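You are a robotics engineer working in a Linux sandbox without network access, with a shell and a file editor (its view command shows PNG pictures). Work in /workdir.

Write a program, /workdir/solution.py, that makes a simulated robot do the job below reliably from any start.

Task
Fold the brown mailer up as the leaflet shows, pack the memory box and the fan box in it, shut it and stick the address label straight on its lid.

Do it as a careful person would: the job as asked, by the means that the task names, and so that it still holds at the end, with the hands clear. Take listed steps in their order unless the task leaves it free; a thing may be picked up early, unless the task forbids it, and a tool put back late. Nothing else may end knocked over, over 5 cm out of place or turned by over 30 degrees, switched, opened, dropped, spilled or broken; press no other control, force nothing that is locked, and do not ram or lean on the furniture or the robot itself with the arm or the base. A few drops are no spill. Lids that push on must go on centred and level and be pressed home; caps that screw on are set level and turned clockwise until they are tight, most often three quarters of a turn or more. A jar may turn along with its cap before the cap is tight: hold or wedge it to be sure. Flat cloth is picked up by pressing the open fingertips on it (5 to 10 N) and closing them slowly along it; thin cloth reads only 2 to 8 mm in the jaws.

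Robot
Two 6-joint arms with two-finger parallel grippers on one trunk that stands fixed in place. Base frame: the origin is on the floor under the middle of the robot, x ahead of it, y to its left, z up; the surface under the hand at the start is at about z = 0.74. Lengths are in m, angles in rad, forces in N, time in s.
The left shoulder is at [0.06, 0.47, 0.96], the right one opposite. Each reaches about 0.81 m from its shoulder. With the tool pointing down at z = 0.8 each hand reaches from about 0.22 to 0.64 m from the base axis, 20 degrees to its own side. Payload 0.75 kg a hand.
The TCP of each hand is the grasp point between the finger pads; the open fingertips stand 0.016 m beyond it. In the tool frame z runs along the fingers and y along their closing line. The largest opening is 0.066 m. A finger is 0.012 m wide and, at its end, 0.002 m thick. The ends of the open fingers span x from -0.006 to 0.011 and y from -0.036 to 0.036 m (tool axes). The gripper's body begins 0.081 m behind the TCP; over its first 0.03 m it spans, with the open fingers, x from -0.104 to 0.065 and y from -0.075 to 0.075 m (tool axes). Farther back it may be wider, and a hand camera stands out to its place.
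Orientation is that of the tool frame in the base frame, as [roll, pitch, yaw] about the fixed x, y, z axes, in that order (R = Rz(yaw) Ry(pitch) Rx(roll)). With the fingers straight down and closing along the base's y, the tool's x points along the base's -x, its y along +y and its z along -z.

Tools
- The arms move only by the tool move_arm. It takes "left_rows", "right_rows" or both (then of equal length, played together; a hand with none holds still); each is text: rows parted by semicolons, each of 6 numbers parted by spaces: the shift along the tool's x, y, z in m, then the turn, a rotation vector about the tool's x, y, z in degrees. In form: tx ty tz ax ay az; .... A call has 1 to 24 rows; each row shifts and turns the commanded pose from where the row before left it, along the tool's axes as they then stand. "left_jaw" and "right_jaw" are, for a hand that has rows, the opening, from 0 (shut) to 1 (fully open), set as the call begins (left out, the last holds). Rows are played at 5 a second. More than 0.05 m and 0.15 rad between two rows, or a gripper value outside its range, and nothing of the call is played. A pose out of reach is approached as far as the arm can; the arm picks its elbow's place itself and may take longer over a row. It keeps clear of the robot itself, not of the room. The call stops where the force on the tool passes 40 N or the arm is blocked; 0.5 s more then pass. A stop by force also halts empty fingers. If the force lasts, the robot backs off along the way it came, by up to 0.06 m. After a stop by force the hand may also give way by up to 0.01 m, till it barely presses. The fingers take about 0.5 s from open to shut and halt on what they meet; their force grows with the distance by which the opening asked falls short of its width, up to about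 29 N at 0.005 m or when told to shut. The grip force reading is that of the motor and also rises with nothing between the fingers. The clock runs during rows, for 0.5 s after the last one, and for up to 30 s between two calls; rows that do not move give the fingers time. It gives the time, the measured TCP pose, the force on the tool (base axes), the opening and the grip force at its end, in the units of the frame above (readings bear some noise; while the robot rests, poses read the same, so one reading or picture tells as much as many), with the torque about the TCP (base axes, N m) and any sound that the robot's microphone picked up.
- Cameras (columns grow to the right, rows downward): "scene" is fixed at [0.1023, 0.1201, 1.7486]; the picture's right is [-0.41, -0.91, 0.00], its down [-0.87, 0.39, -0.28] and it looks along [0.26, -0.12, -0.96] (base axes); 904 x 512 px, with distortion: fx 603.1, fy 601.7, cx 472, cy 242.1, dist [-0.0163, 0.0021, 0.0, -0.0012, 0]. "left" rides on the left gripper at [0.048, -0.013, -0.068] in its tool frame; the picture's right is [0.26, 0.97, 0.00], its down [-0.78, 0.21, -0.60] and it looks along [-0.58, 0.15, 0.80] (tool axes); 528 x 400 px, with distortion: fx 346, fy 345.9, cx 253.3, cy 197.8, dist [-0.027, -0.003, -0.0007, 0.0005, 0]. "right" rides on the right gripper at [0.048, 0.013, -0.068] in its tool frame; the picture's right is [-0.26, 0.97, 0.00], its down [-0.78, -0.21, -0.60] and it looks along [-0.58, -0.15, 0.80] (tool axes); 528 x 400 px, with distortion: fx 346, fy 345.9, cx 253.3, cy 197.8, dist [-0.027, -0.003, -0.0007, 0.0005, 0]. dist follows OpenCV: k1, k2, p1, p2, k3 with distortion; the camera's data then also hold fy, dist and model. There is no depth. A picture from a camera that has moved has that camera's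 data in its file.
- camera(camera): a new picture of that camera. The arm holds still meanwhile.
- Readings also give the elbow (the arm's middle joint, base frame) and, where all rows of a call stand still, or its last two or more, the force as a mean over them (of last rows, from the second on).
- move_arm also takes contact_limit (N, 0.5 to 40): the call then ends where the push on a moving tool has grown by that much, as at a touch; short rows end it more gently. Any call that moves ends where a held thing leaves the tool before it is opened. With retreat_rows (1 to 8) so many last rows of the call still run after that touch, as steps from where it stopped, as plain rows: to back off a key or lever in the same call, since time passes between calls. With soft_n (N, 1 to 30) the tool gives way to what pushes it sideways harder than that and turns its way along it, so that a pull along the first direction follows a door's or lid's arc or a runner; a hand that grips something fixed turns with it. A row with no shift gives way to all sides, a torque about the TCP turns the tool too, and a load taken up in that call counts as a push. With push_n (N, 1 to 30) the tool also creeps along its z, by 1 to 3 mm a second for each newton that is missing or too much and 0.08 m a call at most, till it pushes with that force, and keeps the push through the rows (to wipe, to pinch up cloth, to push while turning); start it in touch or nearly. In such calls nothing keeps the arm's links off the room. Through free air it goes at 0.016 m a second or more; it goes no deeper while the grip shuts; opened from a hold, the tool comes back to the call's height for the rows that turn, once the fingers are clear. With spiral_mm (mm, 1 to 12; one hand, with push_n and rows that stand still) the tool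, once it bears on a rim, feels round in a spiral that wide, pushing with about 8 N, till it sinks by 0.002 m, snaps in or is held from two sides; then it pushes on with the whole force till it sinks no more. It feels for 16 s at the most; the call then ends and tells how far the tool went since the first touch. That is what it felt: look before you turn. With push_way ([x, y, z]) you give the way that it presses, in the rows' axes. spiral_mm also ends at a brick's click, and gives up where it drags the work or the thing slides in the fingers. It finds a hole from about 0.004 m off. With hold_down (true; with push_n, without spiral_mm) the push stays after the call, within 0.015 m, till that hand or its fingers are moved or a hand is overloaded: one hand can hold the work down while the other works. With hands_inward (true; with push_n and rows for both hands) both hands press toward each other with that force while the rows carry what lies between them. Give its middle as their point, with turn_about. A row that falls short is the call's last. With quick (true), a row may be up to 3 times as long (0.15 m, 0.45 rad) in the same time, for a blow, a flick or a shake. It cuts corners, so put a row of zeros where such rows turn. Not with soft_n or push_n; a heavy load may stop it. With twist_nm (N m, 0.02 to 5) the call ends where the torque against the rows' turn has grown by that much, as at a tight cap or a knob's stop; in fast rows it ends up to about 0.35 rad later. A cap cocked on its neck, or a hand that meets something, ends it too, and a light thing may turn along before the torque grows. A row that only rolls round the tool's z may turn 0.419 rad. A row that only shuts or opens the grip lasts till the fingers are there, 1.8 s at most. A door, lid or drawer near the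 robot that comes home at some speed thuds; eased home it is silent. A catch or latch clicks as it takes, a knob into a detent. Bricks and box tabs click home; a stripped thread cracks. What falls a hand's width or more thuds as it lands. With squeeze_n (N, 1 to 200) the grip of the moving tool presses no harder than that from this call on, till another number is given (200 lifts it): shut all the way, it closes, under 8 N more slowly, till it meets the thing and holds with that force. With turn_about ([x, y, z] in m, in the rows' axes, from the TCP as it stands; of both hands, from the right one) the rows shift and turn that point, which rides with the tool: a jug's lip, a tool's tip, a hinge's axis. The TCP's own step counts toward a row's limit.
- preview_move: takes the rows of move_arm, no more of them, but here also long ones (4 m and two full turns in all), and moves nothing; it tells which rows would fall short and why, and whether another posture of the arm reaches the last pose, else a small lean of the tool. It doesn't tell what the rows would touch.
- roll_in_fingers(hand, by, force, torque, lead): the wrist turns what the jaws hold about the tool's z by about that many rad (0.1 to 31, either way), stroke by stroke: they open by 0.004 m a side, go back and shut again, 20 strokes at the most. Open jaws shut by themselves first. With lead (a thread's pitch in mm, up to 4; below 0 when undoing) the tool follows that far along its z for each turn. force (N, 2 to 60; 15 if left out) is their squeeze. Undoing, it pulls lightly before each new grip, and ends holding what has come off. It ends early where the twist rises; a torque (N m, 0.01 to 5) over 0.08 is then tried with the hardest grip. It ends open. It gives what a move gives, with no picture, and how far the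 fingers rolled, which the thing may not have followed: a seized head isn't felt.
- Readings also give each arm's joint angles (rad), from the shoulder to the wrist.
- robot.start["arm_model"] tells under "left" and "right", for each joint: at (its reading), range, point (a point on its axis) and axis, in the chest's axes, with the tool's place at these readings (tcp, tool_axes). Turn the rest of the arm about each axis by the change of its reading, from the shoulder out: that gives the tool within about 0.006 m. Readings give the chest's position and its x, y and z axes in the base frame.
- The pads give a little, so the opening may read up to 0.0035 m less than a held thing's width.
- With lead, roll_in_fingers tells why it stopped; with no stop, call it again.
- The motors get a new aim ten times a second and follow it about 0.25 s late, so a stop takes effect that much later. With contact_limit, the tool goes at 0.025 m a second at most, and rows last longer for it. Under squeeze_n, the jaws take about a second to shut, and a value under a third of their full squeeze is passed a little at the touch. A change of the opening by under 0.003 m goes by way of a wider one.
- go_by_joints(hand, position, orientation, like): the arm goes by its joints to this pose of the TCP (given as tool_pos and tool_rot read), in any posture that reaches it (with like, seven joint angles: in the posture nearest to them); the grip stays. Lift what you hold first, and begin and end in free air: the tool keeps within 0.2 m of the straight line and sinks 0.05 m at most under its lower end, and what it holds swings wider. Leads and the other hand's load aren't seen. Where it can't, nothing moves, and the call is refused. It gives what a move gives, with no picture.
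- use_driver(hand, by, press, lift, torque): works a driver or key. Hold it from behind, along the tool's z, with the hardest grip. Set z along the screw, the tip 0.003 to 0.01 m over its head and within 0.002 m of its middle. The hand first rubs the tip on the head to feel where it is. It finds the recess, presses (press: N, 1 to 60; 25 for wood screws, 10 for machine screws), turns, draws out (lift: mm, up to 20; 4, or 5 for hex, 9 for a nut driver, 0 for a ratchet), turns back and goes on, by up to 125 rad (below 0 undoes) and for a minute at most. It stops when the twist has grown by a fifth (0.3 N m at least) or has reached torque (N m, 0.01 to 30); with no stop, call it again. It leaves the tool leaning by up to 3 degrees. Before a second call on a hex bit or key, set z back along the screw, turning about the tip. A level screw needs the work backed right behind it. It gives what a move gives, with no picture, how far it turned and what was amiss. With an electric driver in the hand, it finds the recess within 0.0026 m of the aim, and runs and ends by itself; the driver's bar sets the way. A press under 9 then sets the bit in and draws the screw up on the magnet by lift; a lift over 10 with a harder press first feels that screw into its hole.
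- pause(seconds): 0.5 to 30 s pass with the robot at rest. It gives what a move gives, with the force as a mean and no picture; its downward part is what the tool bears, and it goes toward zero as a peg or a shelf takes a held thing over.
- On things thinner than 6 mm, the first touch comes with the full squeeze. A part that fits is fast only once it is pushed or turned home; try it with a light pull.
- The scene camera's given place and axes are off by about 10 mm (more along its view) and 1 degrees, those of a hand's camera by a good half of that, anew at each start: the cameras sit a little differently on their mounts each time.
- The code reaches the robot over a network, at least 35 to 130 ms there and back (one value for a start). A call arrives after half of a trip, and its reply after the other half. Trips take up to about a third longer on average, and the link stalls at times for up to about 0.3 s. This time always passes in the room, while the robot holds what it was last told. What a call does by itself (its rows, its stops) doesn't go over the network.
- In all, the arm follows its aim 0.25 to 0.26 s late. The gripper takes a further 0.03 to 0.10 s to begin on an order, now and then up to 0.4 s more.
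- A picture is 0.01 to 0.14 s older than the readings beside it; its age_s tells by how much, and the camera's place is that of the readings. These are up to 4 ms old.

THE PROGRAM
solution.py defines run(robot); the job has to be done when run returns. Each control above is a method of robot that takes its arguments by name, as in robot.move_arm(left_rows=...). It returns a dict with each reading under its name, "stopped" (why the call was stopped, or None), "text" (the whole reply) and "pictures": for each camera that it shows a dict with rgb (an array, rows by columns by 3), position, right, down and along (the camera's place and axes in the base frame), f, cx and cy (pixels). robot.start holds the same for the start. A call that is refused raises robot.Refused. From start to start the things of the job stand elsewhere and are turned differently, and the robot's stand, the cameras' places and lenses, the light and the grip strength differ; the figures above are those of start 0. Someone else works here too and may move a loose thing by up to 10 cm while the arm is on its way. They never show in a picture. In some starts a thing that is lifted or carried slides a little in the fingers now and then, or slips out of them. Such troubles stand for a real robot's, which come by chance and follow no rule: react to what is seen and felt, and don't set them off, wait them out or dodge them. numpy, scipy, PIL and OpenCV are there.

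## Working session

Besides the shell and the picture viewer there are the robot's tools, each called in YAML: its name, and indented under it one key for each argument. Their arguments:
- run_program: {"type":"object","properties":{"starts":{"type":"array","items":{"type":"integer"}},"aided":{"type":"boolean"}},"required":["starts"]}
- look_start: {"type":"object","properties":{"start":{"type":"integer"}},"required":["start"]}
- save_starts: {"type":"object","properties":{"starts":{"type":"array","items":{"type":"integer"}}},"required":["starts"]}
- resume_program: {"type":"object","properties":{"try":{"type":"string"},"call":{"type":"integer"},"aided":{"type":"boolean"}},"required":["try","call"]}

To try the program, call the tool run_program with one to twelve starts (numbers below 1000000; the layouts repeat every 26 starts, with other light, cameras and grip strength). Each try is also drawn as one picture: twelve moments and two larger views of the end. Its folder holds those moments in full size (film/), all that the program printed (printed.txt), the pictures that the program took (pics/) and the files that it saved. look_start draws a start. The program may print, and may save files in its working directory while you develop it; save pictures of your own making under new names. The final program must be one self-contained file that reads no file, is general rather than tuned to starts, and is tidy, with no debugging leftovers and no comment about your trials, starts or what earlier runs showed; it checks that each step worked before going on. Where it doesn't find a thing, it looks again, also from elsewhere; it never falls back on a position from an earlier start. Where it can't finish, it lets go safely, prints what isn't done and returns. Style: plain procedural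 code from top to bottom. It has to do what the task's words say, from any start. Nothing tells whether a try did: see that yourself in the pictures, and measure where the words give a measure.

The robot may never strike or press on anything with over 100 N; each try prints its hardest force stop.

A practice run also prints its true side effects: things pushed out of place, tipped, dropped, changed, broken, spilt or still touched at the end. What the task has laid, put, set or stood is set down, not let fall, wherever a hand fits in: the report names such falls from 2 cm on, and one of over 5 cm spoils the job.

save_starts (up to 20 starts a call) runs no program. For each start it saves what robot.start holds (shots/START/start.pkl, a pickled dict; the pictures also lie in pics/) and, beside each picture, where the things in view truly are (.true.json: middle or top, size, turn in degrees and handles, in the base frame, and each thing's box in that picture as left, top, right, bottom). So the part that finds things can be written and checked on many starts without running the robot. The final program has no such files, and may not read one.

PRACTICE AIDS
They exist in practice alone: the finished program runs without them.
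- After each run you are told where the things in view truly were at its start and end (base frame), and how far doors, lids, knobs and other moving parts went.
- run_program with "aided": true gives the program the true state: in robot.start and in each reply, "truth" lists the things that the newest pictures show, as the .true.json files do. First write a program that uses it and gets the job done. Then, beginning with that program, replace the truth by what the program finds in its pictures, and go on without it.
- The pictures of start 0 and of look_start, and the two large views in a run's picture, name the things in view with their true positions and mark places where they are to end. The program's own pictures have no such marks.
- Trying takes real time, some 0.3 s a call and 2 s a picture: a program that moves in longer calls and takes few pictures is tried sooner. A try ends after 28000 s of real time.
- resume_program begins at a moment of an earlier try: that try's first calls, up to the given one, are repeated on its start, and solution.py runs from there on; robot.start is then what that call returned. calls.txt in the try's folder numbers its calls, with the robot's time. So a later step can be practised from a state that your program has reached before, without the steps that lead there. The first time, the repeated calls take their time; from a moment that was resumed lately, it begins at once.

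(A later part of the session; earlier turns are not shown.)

```bash
cd /workdir/dev && cat part_5boxes.py && sed -n 1,300p part_6erect.py
```

```text
# ---------------------------------------------------------------- carrying the boxes

def easy(hand, T, name):
    return posture(hand, T)[4] > 0 and ease(hand, [behind(T, 45), T], 66, [name, 'other arm']) > 2


# Where a box is hard to get at, the jaws may stand a little turned or leaning; they bring it into line as they shut.
SLANTS = [np.eye(4), turn(UP, 10), turn(UP, -10), *[shift(0, 0, 3) @ turn((1, 0, 0), lean, (0, 0, 10)) for lean in (7, -7)],
          turn(UP, 20), turn(UP, -20)]
HOLDS = [tool((along, 0, 6), roll, tilt) for along in (0, 18, -18) for tilt in (0, 15, -15, 32, -32, 48, -48) for roll in (0, 180)]
MIDDLE = spot(310, 30, 0)


def grasps(hand, name, pose, holds=HOLDS, slants=SLANTS):
    """The ways in which a hand can take a box across its width: the box's slant, and the hand in the box's frame."""
    return ((slant, hold) for slant in slants for hold in holds if easy(hand, pose @ slant @ hold, name))


def packing_hold(name, pose):
    return next((hold for _, hold in grasps(L, name, pose, HOLDS[:6], SLANTS[:1])), None)


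def confirm(hand, name, pose):
    """Checks in the hand's own picture that a box is where it is thought to be."""
    views, turns = [picture(hand)], np.arange(-6, 7, 2)
    score, seen = match(views, name, pose, (30, 4), turns, 2)
    seen_thing(name, score, seen, views, pose)
    return score > max(0.13, 0.7 * match(views, name, pose, 30, turns, 2)[0]) and apart(pose, seen) < 10


def in_hand(hand, name):
    return abs(width(hand) - np.ptp(SHAPES[name][:, 1])) < 5


def take_box(hand, name, slant, hold):
    T = things[name] @ slant @ hold
    travel(hand, behind(T, 45), 66)
    if not confirm(hand, name, things[name]):
        raise Failed('the %s is not where it was' % name)
    settle(hand, behind(T, 27), 1.5)
    move(hand, behind(aim(hand), -27), step=7)
    if apply(inv(T), where(hand)[:3, 3])[2] < -7:
        raise Failed('the fingers do not get round the ' + name)
    settle(hand, T, 2)
    grip(hand, 0)
    tell('took ' + name, [hand])
    if not in_hand(hand, name):
        raise Failed('the %s is not in the hand' % name)
    move(hand, above(T, 22), step=8)
    arm[hand]['load'] = apply(inv(hold), SHAPES[name])


def set_down(hand, name, hold, place):
    arm[hand]['load'] = np.zeros((0, 3))
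    note(name, above(level(place), place[2, 3]))
    settle(hand, above(place @ hold, 6))
    move(hand, above(aim(hand), -6), step=3)
    tell('set ' + name, [hand])
    grip(hand, width(hand) + 8)
    move(hand, behind(aim(hand), 45), step=12)


def bring_box(hand, name, slant, hold, pose):
    """Takes a box through the air to a pose. If it slides in the fingers it is laid back, to be taken afresh."""
    take_box(hand, name, slant, hold)
    with suppress(Failed):
        travel(hand, pose @ hold)
        if confirm(hand, name, where(hand) @ inv(hold)) and in_hand(hand, name):
            return
    if in_hand(hand, name):
        travel(hand, above(things[name] @ slant @ hold, 30))
        set_down(hand, name, hold, things[name] @ slant)
    raise Failed('the %s slipped in the fingers' % name)


def free_places(name):
    """Places on the table where a box keeps off all else, beginning with those that both hands reach best."""
    taken = [planes for key, planes in obstacles.items() if key != name]
    taken += [planes @ inv(placed(key)) for key, planes in BODIES.items()]
    grid = [(x, y) for x in range(250, 580, 15) for y in range(-330, 160, 15)]
    for x, y in sorted(grid, key=lambda p: apart(shift(*p, 0), MIDDLE)):
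        for yaw in (90, 60, 120, 30, 150, 0):
            points = apply(spot(x, y, yaw), SHAPES[name])
            on_table = np.all(np.abs(apply(inv(things['table']), points))[:, :2] < TABLE_HALF)
            if on_table and all(outside(points, planes).min() > 22 for planes in taken):
                yield spot(x, y, yaw)


def shift_box(hand, name, suits):
    """Lays a box at the first free place that suits and that the hand can bring it to; tells whether there is one."""
    if any(grasps(hand, name, things[name])) and not locate(hand, name):
        return True
    ways = list(grasps(hand, name, things[name]))
    ways = [way for i, way in enumerate(ways) if not any(way[1] is hold for _, hold in ways[:i])]
    for place in filter(suits, islice(free_places(name), 600 if ways else 0)):
        for (slant, hold), end in product(ways, (place, place @ turn(UP, 180))):
            if easy(hand, end @ hold, name):
                bring_box(hand, name, slant, hold, above(end, 22))
                set_down(hand, name, hold, end)
                return True
    return False


# ---------------------------------------------------------------- holding and moving the mailer

ON_FLAP, ON_LEFT_WALL, ON_RIGHT_WALL, BY_RIGHT_WALL = (203, -5, 6), (-80, -5, 74), (81, -8, 74), (89, -10, 75)
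RIGHT_OUT, TIPPING, PACKING = spot(385, 270, 68), spot(400, 280, 105), spot(375, 235, -97)


def lies_at(place):
    return apart(mailer['pose'], place) < 18 and askew(mailer['pose'], place) < 8


def slope(name):
    return np.degrees(np.arccos(np.clip(panel(creases, name)[2, 2], -1, 1)))


def let_up():
    if now.pop('holding', False):
        move(R, above(aim(R), 25), step=8, press=0 * UP)


def stand_back():
    let_up()
    park(R)


def hold_down(point):
    """The right hand presses on the flat flap or lays its fingers across a finished wall."""
    p = apply(mailer['pose'], point)
    way = heading(p - SHOULDER[R] if point == ON_FLAP else -point[0] * mailer['pose'][:, 0])
    T = max((tool(p, way + 180, tilt, way) for tilt in ((45, 35, 25) if point == ON_FLAP else (69,))),
            key=lambda T: min(slack(posture(R, T)[None]), 10))
    if now.get('holding') != point or apart(where(R), T) > (20 if point == ON_FLAP else 7):
        let_up()
        if clearances(R, [posture(R, T)])['other arm'] < 20 and width(L) > 10:
            park(L)
        travel(R, above(T, 30), {ON_FLAP: 66, ON_LEFT_WALL: 50}.get(point, 60))
        now['holding'] = point
        settle(R, above(T, 9), 2)
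        move(R, above(aim(R), -9), step=5)
    if not arm[R]['press'].any():
        bear(R, 18)
        tell('held', [R])


def carry(*places):
    hold = inv(mailer['pose']) @ aim(L)
    try:
        move(L, *[T @ hold for T in through([mailer['pose'], *places], 12, 4)])
    finally:
        mailer['pose'] = level(aim(L) @ inv(hold))


def drag(place):
    T, way = mailer['pose'] @ tool((0, 40, 3), -90), (place - mailer['pose'])[:3, 3]
    travel(L, above(T, 20), 66)
    move(L, T, step=6)
    bear(L, 14)
    move(L, T, press=7 * unit(way) - 14 * UP)
    move(L, make(way) @ T, step=8)
    bear(L, 0)
    move(L, above(aim(L), 40))
    mailer['pose'] = place


def carry_by_front(hand_up, *places):
    stand_back()
    hold = mailer['pose'] @ crease('front', 86) @ bite(-35, -95, 90, hand_up)
    travel(L, behind(hold, 55), 56)
    move(L, hold, step=15)
    grip(L, 0)
    carry(*places)
    grip(L, 20)
    move(L, behind(aim(L), 60))


def take_left_wall():
    stand_back()
    hold = mailer['pose'] @ tool((-90, -8, 45), 90, 10, 90)
    travel(L, behind(hold, 45), 30)
    move(L, hold, step=12)
    if grip(L, 0) < 4:
        raise Failed('the side wall is not in the hand')


def leave_left_wall():
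    grip(L, 26)
    move(L, behind(aim(L), 50))


def turn_right_side_out():
    while not lies_at(RIGHT_OUT):
        with attempt('floor'):
            take_left_wall()
            yaw = heading(mailer['pose'][:, 0]) % 360
            places = [mailer['pose'], *[spot(440, 350, via) for via in (210, 150) if via < yaw], RIGHT_OUT]
            carry(*[above(T, 4) for T in places], RIGHT_OUT)
            leave_left_wall()


def turn_for_packing():
    while not lies_at(PACKING):
        with attempt('floor'):
            yaw = heading(mailer['pose'][:, 0]) % 360
            if yaw < 215:
                carry_by_front(-1, *[spot(390, 340, via) for via in (110, 215) if via > yaw], PACKING)
            else:
                take_left_wall()
                carry(PACKING)
                leave_left_wall()


# ---------------------------------------------------------------- the front and back walls

# For the flaps that are raised from flat: a point of the free edge, its distance from the crease, the hand's roll.
FLAPS = {'front': ((-35, -124.5, 0), 68, 180), 'left inner': ((-234, 0, 0), 67, -90)}


def pinch(name, gap, tilt, angle=0):
    edge, length, roll = FLAPS[name]
    out = np.array([cos(PANELS[name][2]), sin(PANELS[name][2]), 0])
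    return (make(gap * out) @ turn(np.cross(out, UP), angle, edge - length * out + 1.5 * UP)
            @ turn(np.cross(out, UP), tilt, edge) @ tool(edge - 33 * out, roll))


def start_flap(name):
    """Raises a flat flap: one finger bears on it by the crease while the other clamps its free edge."""
    M = mailer['pose']
    inward = -M[:3, :3] @ (cos(PANELS[name][2]), sin(PANELS[name][2]), 0)
    beside = M @ pinch(name, 6, -6)
    travel(L, above(beside, 30), 66)
    settle(L, above(beside, 6), 1.5)
    move(L, above(aim(L), -8), step=2)
    tell('ground' + tips(L), [L])
    M = above(M, apply(where(L), [(0, -33, 0), (0, 33, 0)])[:, 2].min() + 0.2)
    set_on = M @ pinch(name, -2, -2.2)
    settle(L, above(M @ pinch(name, 6, -6), 1.1), 0.6, UP)
    settle(L, above(M @ pinch(name, -2, -6), 1.1))
    tell('slid' + tips(L), [L])
    move(L, set_on, angle=2, press=2 * inward - 3 * UP)
    move(L, set_on, set_on, press=5 * inward - 22 * UP)
    tell('pressed' + tips(L), [L])
    grip(L, 50, squeeze_n=9)
    tell('pinched' + tips(L), [L])
    move(L, *[M @ pinch(name, -2, -2.2, a) for a in np.linspace(0, 3, 12)])
    tell('begun' + tips(L), [L])
    move(L, *[M @ pinch(name, -2, -2.2, a) for a in np.linspace(6, 55, 9)], press=-10 * UP)
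    tell('raised', [L])
    wait(3)
    move(L, aim(L), aim(L), jaw=66, squeeze_n=200, press=0 * UP)
    move(L, behind(aim(L), 35))
    creases[name] = 24


def catching(name, first, twist):
    """The poses and gaps with which closing jaws draw a half-raised flap up into line with the hand."""
    _, _, roll = FLAPS[name]
    edge, length, tilt = ((-35, -124.5, 0), 68, 25) if name == 'front' else ((-234, -15, 0), 69, 35)
    way = PANELS[name][2]
    out, depth, poses, gaps = np.array([cos(way), sin(way), 0]), 19 / cos(tilt), [], []
    for angle in np.linspace(first, 90 - tilt, 8):
        lip = apply(turn(np.cross(out, UP), angle, edge - length * out + 1.5 * UP), edge)
        gaps.append((depth * cos(tilt + angle) + 3) / sin(tilt + angle))
        poses.append(tool(lip, roll, tilt, way + 180) @ shift(0, sin(way - roll) * gaps[-1] / 2, depth)
                     @ turn((0, 1, 0), twist))
    return poses, gaps


def catch(name, twist=-28, ahead=()):
    poses, gaps = catching(name, max(slope(name), 20), twist)
    poses = [mailer['pose'] @ T for T in poses]
    travel(L, above(behind(poses[0], 35), 10), gaps[0] + 18, ahead)
    move(L, behind(poses[0], 30), poses[0], step=10)
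    move(L, *poses, jaw=0)
    tell('caught', [L])


def flat_place(x):
    """A place for the flat blank at which the left hand has just room at the table's end."""
    return spot(x, min(things['table'][1, 3] + 218, 355), -90)


def left_out():
    y = min(things['table'][1, 3] + 186, 290)
    return spot(412, y, heading((412, y, 0) - SHOULDER[L]) - 90)


def front_course(place, twist):
    """The poses of the hand that catches the front wall at a place, sets it upright and carries the blank by it."""
    first, *_, caught = catching('front', 20, twist)[0]
    upright = crease('front', 25) @ caught
    stops = [place @ T for T in (above(behind(first, 35), 10), first, caught, upright)]
    return stops[:1] + through([*stops, flat_place(410) @ upright], 60, 7) + [flat_place(410) @ crease('front', 58) @ upright]


def front_twist(place):
    """The margin with which the front wall can be caught, and the twist that keeps the wrist off straight meanwhile."""
    return max((min(ease(L, front_course(place, twist), 45, [*PANELS, *BOXES, 'other arm']), 12) - 0.25 * abs(twist), twist)
               for twist in (0, 8, -8, 15, -15))


def starting_place():
    """Where the left hand can best get at the front flap, with the least dragging."""
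    def worth(place):
        poses = [place @ pinch('front', 0, 0, angle) for angle in (0, 28, 55)]
        room = outside(apply(place, BLANK), obstacles['leaflet']).min() - 12 * (place is not M)
        margin = min(ease(L, poses, 66, [*PANELS, *BOXES, 'other arm']), room)
        return min(margin, front_twist(place)[0] if margin > 0 else -50) - 0.04 * apart(place, M) - 2 * (place is not M)

    M = mailer['pose']
    others = [spot(x, flat_place(x)[1, 3] + y, heading(M[:, 0])) for x in range(390, 480, 20) for y in range(-60, 61, 30)]
    return max([M, *others], key=worth)


def blank_route(first, last):
    """Straight, shifting first or turning first, whichever keeps the blank off the leaflet."""
    def room(route):
        points = np.vstack([apply(T, BLANK) for T in through([first, *route], 20, 6)])
        return round(min(outside(points, obstacles['leaflet']).min(), 25))

    return max([last], [make(last[:3, 3], first[:3, :3]), last], [make(first[:3, 3], last[:3, :3]), last], key=room)


def make_room():
    """Lays a box aside if the blank would push it, or if the folded tray would bar the way to it."""
    first = starting_place()
    legs = [([mailer['pose'], first], {}),
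            ([first, *blank_route(first, flat_place(410)), flat_place(380)], {'front': 90}),
            ([flat_place(380), left_out()], {'front': 90, 'back': 90})]
    swept = cKDTree(np.vstack([apply(T @ panel({**FLAT, **angles}, name), RIMS[name][0][::3])
                               for stops, angles in legs for T in through(stops, 15, 4) for name in PANELS]))

    def suits(name, pose, margin):
        return (swept.query(apply(pose, SHAPES[name]))[0].min() > margin
                and (any(grasps(R, name, pose)) or any(grasps(L, name, pose, HOLDS[:2], SLANTS[:1]))))

    for name in sorted(BOXES, key=lambda name: things[name][1, 3]):
        while not suits(name, things[name], 15):
            hands = (L, R) if things[name][1, 3] > 40 else (R, L)
            with attempt():
                if not any(shift_box(hand, name, lambda place: suits(name, place, 22)) for hand in hands):
                    break
    park(R)


def crease_front():
    def swing(first, last, count):
        move(L, *[mailer['pose'] @ crease('front', angle) @ hold for angle in np.linspace(first, last, count)])

    _, twist = front_twist(mailer['pose'])
    catch('front', twist, front_course(mailer['pose'], twist))
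    hold = inv(mailer['pose'] @ crease('front', 65)) @ aim(L)
    swing(70, 90, 5)
    carry(*blank_route(mailer['pose'], flat_place(410)))
    swing(95, 151, 12)
    tell('crease', [L])
    wait(9)
    swing(143, 87, 11)
    grip(L, 20)
    move(L, behind(aim(L), 45))
    creases.update({'front': 86, 'left front ear': -7, 'right front ear': -7})


def fold_front():
    while creases['front'] < 72:
        with attempt('front'):
            if creases['front'] > 12:
                crease_front()
            elif (place := starting_place()) is mailer['pose']:
                start_flap('front')
            else:
                drag(place)


def start_back():
    """Tips the floor up by the left flap, so that the table folds the back wall."""
    stand_back()
    catch('left inner')
    place = flat_place(380)
    carry(place)
    hold = inv(place) @ aim(L)
    path = [above(place @ crease('back', -angle) @ hold, 3) for angle in np.linspace(0, 76, 14)]
    move(L, *path)
    tell('pitched', [L])
    wait(6)
    move(L, *path[::-1], place @ hold)
    creases.update({'back': 40, 'left inner': 30})
    hold_down(ON_FLAP)
    grip(L, 24)
    move(L, behind(aim(L), 50))


def crease_back():
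    """The shut fingers push the lid over by its wing, then bear on the back wall itself."""
    def by_wing(angle):
        steep = max(104.5, angle)
        edge = apply(panel({**creases, 'back': angle}, 'left wing'), (-116, 216.5, 0))
        return mailer['pose'] @ tool(edge + (0, 2.3 - 20 * cos(steep), -20 * sin(steep)), 0, 18, 0)

    def on(u, v, angle):
```

```bash
cd /workdir/dev && cat part_9run.py dbg.py; cat /tmp/fix.py; cat mock.py
```

```text
# ---------------------------------------------------------------- the job

STEPS = [(find_mailer, 'find the mailer'),
         (find_things, 'find the boxes and the label'),
         (make_room, 'make room for folding'),
         (fold_front, 'fold the front wall'),
         (fold_back, 'fold the back wall'),
         (fold_left_ears, 'fold the left ears'),
         (fold_left_side, 'fold the left side'),
         (fold_right_ears, 'fold the right ears'),
         (fold_right_side, 'fold the right side'),
         (fold_right_wing, 'fold the right wing'),
         (pack, 'pack the boxes'),
         (shut, 'shut the lid'),
         (push_to_labelling, 'bring the mailer to the label'),
         (stick_label, 'stick the label on')]


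def run(robot):
    begin(robot)
    for done, (step, _) in enumerate(STEPS):
        now['tries'] = 12
        try:
            step()
        except (Failed, robot.Refused) as trouble:
            print('Stopped: %s. Not done: %s.' % (trouble, '; '.join(text for _, text in STEPS[done:])))
            for hand in arm:
                take_over(hand)
                back_off(hand)
            break
    for hand in arm:
        with suppress(Failed, robot.Refused):
            park(hand)

import pickle, copy, base64, zlib, time, traceback
np.set_printoptions(precision=1, suppress=True, linewidth=250)
MOCK = False; DATA = []; OVERRIDE = False
def log(*a, **k):
    with open('log.txt', 'a') as f: print(*a, file=f, **k)
_print = print
def print(*a, **k): return _print(*a, **k) if k or a[0] == 'FAILED' else log('>>', *a)
def fmt(v): return '(' + ','.join('%.0f' % a for a in v) + ')'
def xyw(T): return '(%.1f,%.1f,%.1f)' % (*T[:2, 3], heading(T[:, 0]))
def short(n): return ''.join(w[0] for w in n.split())
def tell(tag='', hands=(L,)):
    M = inv(mailer['pose'])
    log(f"  #{now.get('calls',0)} {tag}", *[f"{h[0]}{fmt((M @ where(h))[:3,3])}e{fmt(M[:3,:3] @ (where(h) - aim(h))[:3,3])}F{fmt(M[:3,:3] @ force(h))}w{width(h):.1f}" for h in hands], *news())
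def news():
    out = []; told = now.setdefault('told', {})
    if 'T' not in now: return out
    D = inv(mailer['pose']) @ true_thing('brown mailer'); t = now['T']['brown mailer']
    if np.hypot(*D[:2, 3]) > 2.5 or abs(heading(D[:, 0])) > 1.5 or t['tilt'] > 1: out.append('M' + fmt((*D[:2, 3], heading(D[:, 0]))) + 't%d' % t['tilt'])
    for n in PANELS:
        t = now['T'].get('brown mailer ' + TRUE.get(n, n))
        if t and abs(t['now'] - told.get(n, 0)) > 3: told[n] = t['now']; out.append('%s=%.0f' % (short(n), t['now']))
    t = now['T'].get('address label')
    if t and t['centre'][1] > 0: D = inv(true_thing('brown mailer')) @ true_thing('address label'); out.append('label' + xyw(D) + 'z%.0f t%.0f' % (t['centre'][2] * 1000 - 740, t['tilt']))
    return out
def tips(h):
    T = inv(mailer['pose']) @ where(h); return ' tips z %.1f %.1f' % tuple(apply(T, [(0, -width(h) / 2, 0), (0, width(h) / 2, 0)])[:, 2])
def snap(c): return now['robot'].camera(camera=c)
class Counted:
    def __init__(self, robot): self.robot = robot; self.start = robot.start; self.Refused = robot.Refused
    def __getattr__(self, name):
        def call(**k):
            r = getattr(self.robot, name)(**k); now['calls'] = now.get('calls', 0) + 1; now['clock'] = r.get('clock', now.get('clock'))
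            for t in r.get('truth') or []: now.setdefault('T', {})[t['name']] = dict(t, at=now['calls'])
            odd = {a: str(v)[:110] for a, v in r.items() if not a.startswith(('left_', 'right_', 'chest', 'stops so', 'stopped in')) and 'allow a turn' not in a and a not in ('text', 'clock', 'pictures', 'truth') and v}
            if odd and name != 'camera': log('  !!', now['calls'], odd)
            return r
        return call
_develop = develop
def develop(hand, picture):
    v = _develop(hand, picture); v['call'] = now.get('calls'); v['pic'] = {k: x for k, x in picture.items() if k != 'rgb'}
    v['reply'] = {k: x for k, x in now['reply'].items() if k.startswith(('left_', 'right_'))}; now['shots'] = now.get('shots', 0) + 1
    if not MOCK: v['png'] = cv2.imencode('.png', picture['rgb'])[1]
    return v
def keep(kind, views, **k):
    if MOCK: return
    with open('data.pkl', 'ab') as f:
        pickle.dump(dict(k, kind=kind, views=[{a: v[a] for a in ('hand', 'call', 'pic', 'reply', 'png')} if not v.get('kept') else {'call': v['call']} for v in views], arm=arm, T=now.get('T'), G=now.get('G'), calls=now['calls'],
                         mailer={a: b for a, b in mailer.items() if a != 'frame'}, creases=creases, things=things), f)
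    for v in views: v['kept'] = True
def true_thing(n):
    t = now['T'][n]; return now.get('G', np.eye(4)) @ spot(t['centre'][0] * 1000, t['centre'][1] * 1000, t['yaw'])
def gauge():
    if 'T' not in now: return
    A, B = [], []
    for n, (_, p, out, o) in PANELS.items():
        t = now['T'].get('brown mailer ' + TRUE.get(n, n))
        if t and 'ear' not in n and 'wing' not in n: A.append((*p, 0)); B.append(np.array(t['pivot'][:2]) * 1000)
    M = true_thing('brown mailer'); x = least_squares(lambda x: (apply(M @ spot(*x), A)[:, :2] - B).ravel(), np.zeros(3)).x
    now['G'] = mailer['pose'] @ inv(M @ spot(*x)); log('gauge', xyw(inv(M @ spot(*x)) @ mailer['pose']), x)
TRUE = {'front': 'front wall', 'back': 'back wall', 'tuck': 'tuck flap'}
for s in SIDE: TRUE.update({s + ' outer': s + ' outer wall', s + ' inner': s + ' inner wall', s + ' top': s + ' wall top', s + ' wing': s + ' lid wing'})
TNAME = {'feeder': 'address label', 'label': 'address label', 'leaflet': 'mailer leaflet'}
def seen_thing(name, score, pose, views, near=None):
    n = TNAME.get(name, name); keep('thing', views, name=name, score=score, pose=pose, near=near); t = now.get('T', {}).get(n)
    log(f"  #{now['calls']} seen", name, '%.2f' % score, xyw(pose) if near is None else 'off' + xyw(inv(near) @ pose), *(['err', xyw(inv(true_thing(n) @ shift(0, -96 * (name == 'leaflet'), 0)) @ pose), 'z%.0f t%.0f' % (t['centre'][2] * 1000 - 740, t.get('tilt', 0))] if t else []))
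_track = track
def track(views, loose, far=False):
    t0 = time.process_time(); a, P, A = _track(views, loose, far); t0 = time.process_time() - t0; TA = {}; D = None
    if 'T' in now:
        TA = {n: t['now'] for n in PANELS for t in [now['T'].get('brown mailer ' + TRUE.get(n, n))] if t and t['at'] >= views[0]['call']}; M = true_thing('brown mailer'); D = inv(M) @ P
    dull = [s + p for s in SIDE for p in (' top', ' inner') if creases[s + ' top'] > 75]
    keep('track', views, loose=loose, TA=TA, found=(a, P, A))
    bad = D is not None and (np.hypot(*D[:2, 3]) > 5 or abs(heading(D[:, 0])) > 3 or any(abs(TA[n] - A[n]) > 12 for n in TA if n not in dull) or a < .6)
    log(f"#{now['calls']} look %.2f %.1fs" % (a, t0), 'moved', xyw(inv(mailer['pose']) @ P), *(['err', xyw(D) + 't%d' % now['T']['brown mailer']['tilt']] if D is not None else []),
        *['%s=%.0f' % (short(n), A[n]) + ('/%.0f' % TA[n] if n in TA else '') for n in PANELS if n in loose or n not in dull and (abs(TA.get(n, A[n]) - A[n]) > 4 + 7 * ('ear' in n) or abs(A[n] - creases[n]) > 4)], 'BAD' * bool(bad))
    return (1, M, {**creases, **{n: A[n] for n in loose}, **TA}) if bad and OVERRIDE else (a, P, A)
_play = play
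def play(joints, *a, **k):
    for h, Q in joints.items():
        for q in Q:
            if not allowed(q): log('NOT ALLOWED', h, true_pose(h, q)[:3, 3], np.degrees(q)); break
    return _play(joints, *a, **k)
_travel = travel
def travel(hand, T, *a, **k):
    try: return _travel(hand, T, *a, **k)
    except Failed as e:
        q0, q1 = arm[hand]['q'], posture(hand, T); log('NOWAY', e, np.degrees(q0).round(), np.degrees(q1).round(), [{n: round(float(v)) for n, v in clearances(hand, [q]).items() if v < 25} for q in (q0, q1)]); raise
def mark(name):
    now.setdefault('marks', []).append(name); wait(0.5)
    pickle.dump((arm, {k: v for k, v in now.items() if k not in ('robot',)}, mailer, creases, things, obstacles), open(f'state_{name}.pkl', 'wb')); log('MARK', name, now['calls'], 'clock %.0f cpu %.0f pics' % (now['clock'], time.process_time()), now.get('shots'))
def run(robot):
    if robot.start['clock'] < 5: begin(Counted(robot))
    else:
        now.update(robot=Counted(robot), clicks=0)
        a, n, *rest = min((pickle.loads(zlib.decompress(base64.b64decode(s))) for s in STATE), key=lambda s: abs(s[1]['clock'] - robot.start['clock']))
        for h in arm: arm[h].update(a[h])
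        now.update(n)
        for d, e in zip((mailer, creases, things, obstacles), rest): d.update(e)
        if 'warmth' in mailer: mailer['brown'] = np.float32(mailer['warmth'] + .15 * (4.3 if mailer.pop('warmth') > .5 else 4.7)); creases.update({k: 0. for k in creases if abs(creases[k]) < 6})
    for step, _ in STEPS:
        if step.__name__ in now.get('marks', []): continue
        now['tries'] = {'fold_left_side': 6, 'fold_right_side': 6, 'fold_front': 7, 'fold_right_wing': 4}.get(step.__name__, 10)
        try: step()
        except Exception:
            log(''.join(traceback.format_exc().splitlines(True)[3:])[-1500:])
            if MOCK: raise
            print('FAILED', step.__name__)
            snap('scene'); return
        if step.__name__ == 'find_mailer': gauge(); log(*[arm[h]['errors'] / SPREAD for h in arm], mailer['brown'])
        mark(step.__name__)
        if step.__name__ == LAST: break
for s_ in SIDE:
    if locked(s_): creases.update({**side_angles(s_,90,93,87),s_+' front ear':90,s_+' back ear':90,'front':86,'back':float(np.clip(creases['back'],85,91))})
if creases['lid']>70: creases.update({'back':91,'lid':92,'left wing':90,'right wing':90})
# dry run: an ideal robot in an ideal world. mock.py start [V: draw pictures of the blank for the calibration] 
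import sys, pickle, json, runpy, os, time, inspect, numpy as np, cv2
from scipy.spatial.transform import Rotation as Rot
s = int(sys.argv[1]); VIS = 'V' in sys.argv
G = runpy.run_path('/workdir/solution.py')['run'].__globals__; globals().update({k: v for k, v in G.items() if not k.startswith('__') and k != 's'})
TT = {}
for c in ['scene', 'left', 'right']:
    for t in json.load(open(f'/workdir/shots/{s}/pics/000_{c}.true.json'))['things']: TT[t['name']] = t
tp = lambda n: spot(TT[n]['centre'][0] * 1000, TT[n]['centre'][1] * 1000, TT[n]['yaw'])
LEAF = json.load(open('/workdir/dev/leaflets.json')) if os.path.exists('/workdir/dev/leaflets.json') else {}
class Robot:
    class Refused(Exception): pass
    def __init__(self):
        self.start = pickle.load(open(f'/workdir/shots/{s}/start.pkl', 'rb')); self.r = {k: v for k, v in self.start.items() if k not in ('arm_model', 'pictures')}; self.n = 0
    def move_arm(self, **k):
        r = self.r = dict(self.r)
        for h in ('left', 'right'):
            if h + '_rows' not in k: continue
            T = make(np.array(r[h + '_tool_pos']) * 1000 - [0, 0, 740], Rot.from_euler('xyz', r[h + '_tool_rot']).as_matrix()); q = np.delete(r[h + '_joint angles'], 2)
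            rows = k[h + '_rows'].split(';')
            for row in rows:
                v = np.array(row.split(), float); assert np.linalg.norm(v[:3]) < .05 and np.linalg.norm(v[3:]) < 8.59, v
                T = T @ make(v[:3] * 1000, spin(np.radians(v[3:]))); q0 = q; q = backward(h, T, q)
                if abs(q - q0).max() > .45: print('JUMP', h, np.degrees(q0).round(), np.degrees(q).round())
            r[h + '_tool_pos'] = list((T[:3, 3] + [0, 0, 740]) / 1000); r[h + '_tool_rot'] = list(Rot.from_matrix(T[:3, :3]).as_euler('xyz')); r[h + '_joint angles'] = list(np.insert(q, 2, 0))
            if h + '_jaw' in k: r[h + '_width'] = max(k[h + '_jaw'] * .066, now.get('thick', 0) / 1000)
        r['clock'] += .5 + .2 * len(rows); r['heard'] = 'click, click' if k.get('squeeze_n') == 15 else None
        return r
    def go_by_joints(self, hand, position, orientation, like):
        if 'W' in sys.argv and like[5] * self.r[hand + '_joint angles'][5] < 0: told['flip'] = told.get('flip', '') + ' %s%.0f' % (inspect.stack()[5].function[:7], np.degrees(like[3]))
        r = self.r = dict(self.r); r[hand + '_tool_pos'] = position; r[hand + '_tool_rot'] = orientation; r[hand + '_joint angles'] = like; return r
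    def pause(self, seconds): self.r['clock'] += seconds; return self.r
    def camera(self, camera):
        self.n += 1; h = camera; p = dict(self.start['pictures'][h]); C = read_pose(h) @ arm[h]['mount']
        p.update(position=(C[:3, 3] + [0, 0, 740]) / 1000, right=C[:3, 0], down=C[:3, 1], along=C[:3, 2], dist=np.zeros(5))
        if VIS:
            v = G['_develop'](h, p); m = silhouette(v, inv(G['camera'](v, ERR[h])) @ tp('brown mailer'), FLAT)[..., None]; p['rgb'] = np.uint8(m * (160, 130, 100) + (1 - m) * 120)
        return dict(pictures={h: p})
ERR = {h: np.random.default_rng(s + len(h)).normal(size=17) * SPREAD for h in arm}
print = _print
os.makedirs(f'/tmp/m{s}', exist_ok=True); os.chdir(f'/tmp/m{s}'); open('log.txt', 'w')
r = Robot(); G['MOCK'] = True
def calibrate():
    mailer.update(pose=tp('brown mailer'), brown=1.2); park(R); park(L); v = picture(L); return [dict(v, over=tool((0, 0, 400), 0))] * 4
if not VIS: G['calibrate'] = calibrate
_match = match; G['match'] = lambda v, n, *a: (1, spot(*json.load(open('/workdir/dev/tables.json'))[str(s)], 0)) if n == 'table' else _match(v, n, *a)
def fake_search(views, name, near, reach, swing=180):
    if name in things or name == 'label': return 1, (near if reach < 200 else things[name])
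    return 1, tp(TNAME.get(name, name))
G.update(search=fake_search, find_leaflet=lambda v: (1, spot(*LEAF[str(s)])), track=lambda *a: (1, mailer['pose'], dict(creases)), where=aim, confirm=lambda *a: True, in_hand=lambda *a: True)
if 'F' in sys.argv: G['look'] = lambda *a: None
_grip = grip
def grip(h, gap, **k): _grip(h, gap, **k); return 8
G['grip'] = grip
_play = play; told = {}
def play(joints, *a, **k):
    for h, Q in joints.items():
        gap = (a[0] or {}).get(h, width(h)) if a else width(h)
        c = {n: round(float(v)) for n, v in clearances(h, Q[::-2], gap).items() if v < (-2.6 if n == 'table' else (0 if 'P' in sys.argv else -99) if n in PANELS else -99 if n in BOXES and 'B' not in sys.argv else 3)}
        d = max(np.linalg.norm(apply(true_pose(h, q), (0, 0, -217)) - SHOULDER[h]) for q in Q)
        if d > 580: c['wrist'] = -round(d)
        if min((Q - LOW).min(), (HIGH - Q).min()) < float(os.environ.get('QM', 2.6)) / 57.3: c['q%d' % np.minimum(Q - LOW, HIGH - Q).min(0).argmin()] = round(np.degrees(min((Q - LOW).min(), (HIGH - Q).min())))
        if 'Y' in sys.argv and h == L:
            P = np.vstack([arm_points(h, q, gap) for q in Q]); P = P[(P[:, 2] < 125) & (P[:, 0] > 400)]; c.pop('beyond', 0)
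            if len(P) and P[:, 1].max() > 590: p = P[P[:, 1].argmax()].round(); c['Y'] = -float(p[1] + p[0] / 1e3 + p[2] / 1e6).__round__(6)
        if c and 'calibrate' not in [f.function for f in inspect.stack()[1:7]] and c.get('other arm', -99) < float(os.environ.get('OA', -20)):
            key = h[0] + ':' + '<'.join([f.function for f in inspect.stack()[1:9] if f.function not in ('move', 'run', '<module>', 'travel', 'until', '<lambda>', 'grip', 'settle', 'bear')][:2]); o = told.setdefault(key, {})
            for n, v in c.items(): o[n] = min(v, o.get(n, 999))
    return _play(joints, *a, **k)
G['play'] = play
_carry = carry; _drag = drag
def swept(*places):
    P = np.vstack([apply(T @ panel(creases, n), RIMS[n][0]) for T in through([mailer['pose'], *places], 10, 3) for n in PANELS])
    for n in SHAPES:
        d = outside(P, obstacles[n]).min()
        if d < 10 and things[n][2, 3] < 1: told.setdefault('SWEPT ' + inspect.stack()[2].function, {})[n] = round(d)
def carry(*p): swept(*p); _carry(*p)
def drag(p): swept(p); told['drag'] = round(apart(p, mailer['pose'])); _drag(p)
_set = set_down
def set_down(h, n, hold, p): told['sets'] = told.get('sets', '') + h[0] + n[0] + ' '; _set(h, n, hold, p)
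if 'DY' in os.environ: _lo = left_out; G['left_out'] = lambda: _lo() @ turn(UP, float(os.environ['DY']))
G.update(carry=carry, drag=drag, set_down=set_down)
try: G['run'](r); print(s, 'mock ok', [l[:70] for l in open('log.txt') if l.startswith(('>>', 'NO'))][:4], round(r.r['clock']), 's', r.n, 'pics cpu %.0f' % time.process_time(), str(told).replace("'", ''))
except Exception as e: print(s, repr(e), str(told).replace("'", ''), list(dict.fromkeys(l[:90].strip() for l in open('log.txt') if l.startswith(('>>', 'NO'))))[:3] if isinstance(e, Failed) else open('log.txt').read()[-400:])
if 'X' in sys.argv: exec(open('/tmp/x.py').read())
```

```bash
cd /workdir && echo > /tmp/fix.py; sed -n 1,95p dev/part_7shut.py; cat dev/part_4find.py
```

```text
# ---------------------------------------------------------------- packing

LEAN = 9


def in_tray(name):
    """The boxes lie one on the other in the middle, where the wings and the tuck flap pass them."""
    return mailer['pose'] @ shift(0, -4, 3 if name == 'memory box' else 20)


def overhang(name):
    """How far a box reaches out of the room that is meant for it."""
    return (np.abs(apply(inv(in_tray(name)) @ things[name], SHAPES[name]))[:, :2] - (73.5, 34)).max()


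def fetch(name):
    """Brings a box to where the left hand can take it for packing, or at least nearer to that."""
    def nearer(place):
        return apart(place, MIDDLE) < apart(things[name], MIDDLE) - 50

    for suits, hand in product((lambda place: packing_hold(name, place) is not None, nearer), (R, L)):
        if shift_box(hand, name, suits):
            return
    raise Failed('no hand reaches the ' + name)


def lower_in(name, hold):
    """The hand comes down ahead of the folded wing and leans away from the upright lid."""
    end = turn(UP, 0 if hold[0, 0] > 0 else 180)
    place = above(in_tray(name), 4) @ turn((1, 0, 0), LEAN, (0, -24, 0))
    bring_box(L, name, SLANTS[0], hold, place @ shift(0, -12, 92 - place[2, 3]) @ end)
    move(L, place @ shift(0, 0, 70 - place[2, 3]) @ end @ hold, step=8)
    set_down(L, name, hold, place @ end)
    move(L, behind(aim(L), 35))
    note(name, in_tray(name) @ end)


def straighten(name):
    hold = turn((1, 0, 0), LEAN) @ tool((0, 0, 9), 0)
    T = min(things[name], things[name] @ turn(UP, 180), key=lambda pose: askew(pose, mailer['pose'])) @ hold
    travel(L, behind(T, 80), np.ptp(SHAPES[name][:, 1]) + 11)
    move(L, T, step=10)
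    grip(L, 0)
    settle(L, above(in_tray(name) @ inv(T @ inv(hold)) @ where(L), 4))
    grip(L, width(L) + 8)
    move(L, behind(aim(L), 80), step=15)
    note(name, in_tray(name) @ hold @ inv(T) @ things[name])


def pack():
    for name in BOXES:
        while overhang(name) > 0:
            turn_for_packing()
            with attempt():
                if overhang(name) < 30:
                    straighten(name)
                elif packing_hold(name, things[name]) is None:
                    fetch(name)
                    continue
                elif locate(L, name) and (hold := packing_hold(name, things[name])) is not None:
                    lower_in(name, hold)
            look()
            locate(L, name)


# ---------------------------------------------------------------- shutting the lid

def bend(name, holds, angle, seconds):
    """Takes a flap of the upright lid between the pads, in the best of these ways, and turns it about its crease."""
    def poses(hold, first, last):
        return [mailer['pose'] @ T for T in folding(name, hold, {**creases, name: first}, {name: last})]

    hold = max(holds, key=lambda hold: ease(L, poses(hold, 0, angle)[::3], 3, [name]))
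    log(name, 'ease %.0f' % ease(L, poses(hold, 0, angle)[::3], 3, [name]), '%.0f' % heading(hold[:, 2]))
    path, rest = poses(hold, creases[name], angle), 0.64 * (angle - 10)
    travel(L, behind(path[0], 55), 40, path)
    move(L, path[0], step=12)
    grip(L, 0)
    move(L, *path)
    tell(name + ' bent', [L])
    wait(seconds)
    move(L, *poses(hold, angle, rest))
    grip(L, 16)
    move(L, behind(aim(L), 55))
    creases[name] = rest


def crease_wing(side):
    """One open finger pushes the wing round; then the jaws pinch it against the lid."""
    def at(u, v):
        toward = 90 + s * np.interp(u, (70, 125), (90, 120))
        tilt = np.interp(u, (45, 125), (62, 40 if side == L else 70))
        return lid @ tool((s * u, v, 128), toward, tilt, toward) @ shift(0, s * 33, 0)


# ---------------------------------------------------------------- learning the arms' errors on the flat blank

SPREAD = np.array([5] * 3 + [0.01] * 3 + [0.04] * 6 + [4] * 3 + [0.005] * 2)


def sight(view):
    """Finds the camera's pose over the blank from one picture, with weights that tell how sure it is."""
    def moved(x):
        return make(C[:3, 3] + x[:3], spin(x[3:] / 200) @ C[:3, :3])

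    C = inv(match([view], 'blank', mailer['pose'], 90, np.arange(-12, 13, 3), 6)[1]) @ camera(view)
    for reach in (20, 16, 12, 7, 4, 3, 2):
        pairs = edges(view, inv(C), FLAT, reach)
        fit = least_squares(lambda x: np.r_[misfit(view, inv(moved(x)), FLAT, pairs), x * reach / 90], np.zeros(6),
                            loss='soft_l1', f_scale=reach / 8, max_nfev=12)
        C = moved(fit.x)
    doubt = 4 * np.linalg.inv(fit.jac.T @ fit.jac) + 0.04 * np.eye(6)
    view.update(over=C, weights=np.linalg.cholesky(np.linalg.inv(doubt)).T)
    log('%d/%d' % (np.sum(np.abs(fit.fun) < 1), view['sought']), end=' '); keep('sight', [view])
    return np.sum(np.abs(fit.fun) < 1) > max(70, 0.6 * view['sought'])


def fit_errors(views):
    """Takes on the arms' errors and the blank's pose that agree best with the sightings; tells how far each is off."""
    def residuals(x):
        errors, M = {L: x[3:20] * SPREAD, R: x[20:] * SPREAD}, inv(mailer['pose'] @ spot(*x[:3]))
        parts = [x[:3] / 200, x[3:]]
        for view in views:
            C = M @ camera(view, errors[view['hand']])
            parts.append(view['weights'] @ np.r_[(C - view['over'])[:3, 3], 200 * spin_of(C @ inv(view['over']))])
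        return np.concatenate(parts)

    fit = least_squares(residuals, np.r_[0, 0, 0, arm[L]['errors'] / SPREAD, arm[R]['errors'] / SPREAD], max_nfev=12)
    arm[L]['errors'], arm[R]['errors'] = fit.x[3:20] * SPREAD, fit.x[20:] * SPREAD
    mailer['pose'] = mailer['pose'] @ spot(*fit.x[:3])
    return np.linalg.norm(fit.fun[37:].reshape(-1, 6), axis=1)


def varied_views(hand, count):
    """Poses that show much of the blank, with the joints as unlike as can be; the steepest view comes first."""
    options = viewpoints(hand, apply(mailer['pose'], np.vstack(list(SLABS.values()))), (330, 500 if hand == L else 680), 55, 90)
    if not options:
        raise Failed('the %s hand finds no place to look at the blank from' % hand)
    joints = np.array([q for _, q in options]) * (2, 2, 2, 1.5, 1.5, 0.7)
    chosen = [np.argmin([(T @ mount(hand))[2, 2] for T, _ in options])]
    while len(chosen) < count:
        chosen.append(np.linalg.norm(joints[:, None] - joints[chosen], axis=2).min(1).argmax())
    return [options[i][0] for i in chosen[:1] + sorted(chosen[1:], key=lambda i: joints[i, 5])]


def area(x, y, half):
    return solid([(x + a, y + b) for a in np.linspace(-half, half, 5) for b in np.linspace(-half, half, 5)], 0)


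def find_blank():
    views = []
    for x, y in ((430, 320), (430, 200), (430, 450), (540, 320), (330, 320), (430, 60)):
        views.append(view_of(L, area(x, y, 260), (470, 540), 15))
        for chosen in (views[-1:], views):
            mailer['pose'] = match(chosen, 'blank', spot(420, 300, 0), 300, np.arange(0, 360, 4), 8)[1]
            if sight(views[-1]):
                fit_errors(views[-1:])
                return
    raise Failed('the blank is not seen')


def calibrate():
    for _ in range(3):
        park(R)
        find_blank()
        views = []
        for hand in (L, R):
            park(OTHER[hand])
            for T in varied_views(hand, 10):
                view = view_from(hand, T)
                if sight(view):
                    views.append(view)
                    if sum(view['hand'] == hand for view in views) < 3:
                        fit_errors(views)
        while min(sum(view['hand'] == hand for view in views) for hand in arm) >= 7:
            off = fit_errors(views)
            log('  off', off)
            if off.max() < 7:
                return views
            views.pop(off.argmax())
    raise Failed('the pictures of the blank do not agree')


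# ---------------------------------------------------------------- finding the other things

BOXES = ('memory box', 'fan box')
SHAPES = {'memory box': skin((-70, 70), (-23, 23), (0, 17)),
          'fan box': skin((-48, 48), (-26, 26), (0, 22)),
          'feeder': skin((-60, 60), (-33, 85), (0, 75)),
          'leaflet': np.r_[solid(oblong(-210, 210, 0, 195), 0), solid(oblong(-210, 210, 130, 195), 265)]}
things = {}


def note(name, pose):
    things[name] = pose
    obstacles[name] = hull(apply(pose, SHAPES[name]))


def find_leaflet(views):
    """The leaflet's foot gives its distance and turn; its leaning sheet, how far it reaches to the sides."""
    _, foot = match(views, 'leaflet', things['table'] @ spot(40, -240, -90), (18, 75), np.arange(-15, 15.1, 1.5), 3)
    score, sheet = match(views, 'leaflet', foot @ turn((1, 0, 0), 62), (54, 15), [0], 3)
    return score, foot @ shift((inv(foot) @ sheet)[0, 3], 0, 0)


def survey(*names):
    """Looks over the table until all these things are found."""
    names = list(names)
    for hand, places in ((R, [(470, 60), (450, -90), (420, -240)]), (L, [(440, 100), (430, 260), (400, 450)]),
                         (R, [(330, 0), (540, -60), (330, -220), (500, -340)])):
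        park(OTHER[hand])
        places = places + (things['table'][:2, 3] - (500, 130)) / 2
        views = [view_of(hand, area(x, y, 170), (380, 450), 15) for x, y in places]
        for name in names[:]:
            score, pose = find_leaflet(views) if name == 'leaflet' else search(views, name, spot(430, places[1][1], 0), 360)
            seen_thing(name, score, pose, views)
            if score > LOOKS[name][1]:
                note(name, pose)
                names.remove(name)
        if not names:
            return
    raise Failed('not found: ' + ', '.join(names))


def locate(hand, name):
    """Looks straight down on a thing; tells whether it still lies where it was thought to."""
    park(OTHER[hand])
    before = things[name]
    view = view_of(hand, apply(before, 1.3 * SHAPES[name]), (230, 280), 8)
    score, pose = search([view], name, before, 40, 30)
    seen_thing(name, score, pose, [view])
    if score > LOOKS[name][1]:
        note(name, pose)
        return apart(before, pose) < 25
    survey(name)
    return False


def find_mailer():
    views = calibrate()
    score, things['table'] = match(views, 'table', spot(500, 160, 0), 140, np.arange(-6, 7), 5)
    log('table %.2f' % score, xyw(things['table']))
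    if score < LOOKS['table'][1]:
        raise Failed('the edges of the table are not seen')
    obstacles['beyond'] = hull(apply(things['table'], solid(oblong(-80, 300, 545, 800), 0, 125)))
    inside = silhouette(views[0], inv(views[0]['over']), FLAT) * views[0]['seen'] > 0
    mailer['brown'] = np.median(views[0]['brown'][inside])
    mailer['frame'] = shrunk(views[3])


def find_things():
    survey(*SHAPES)
```

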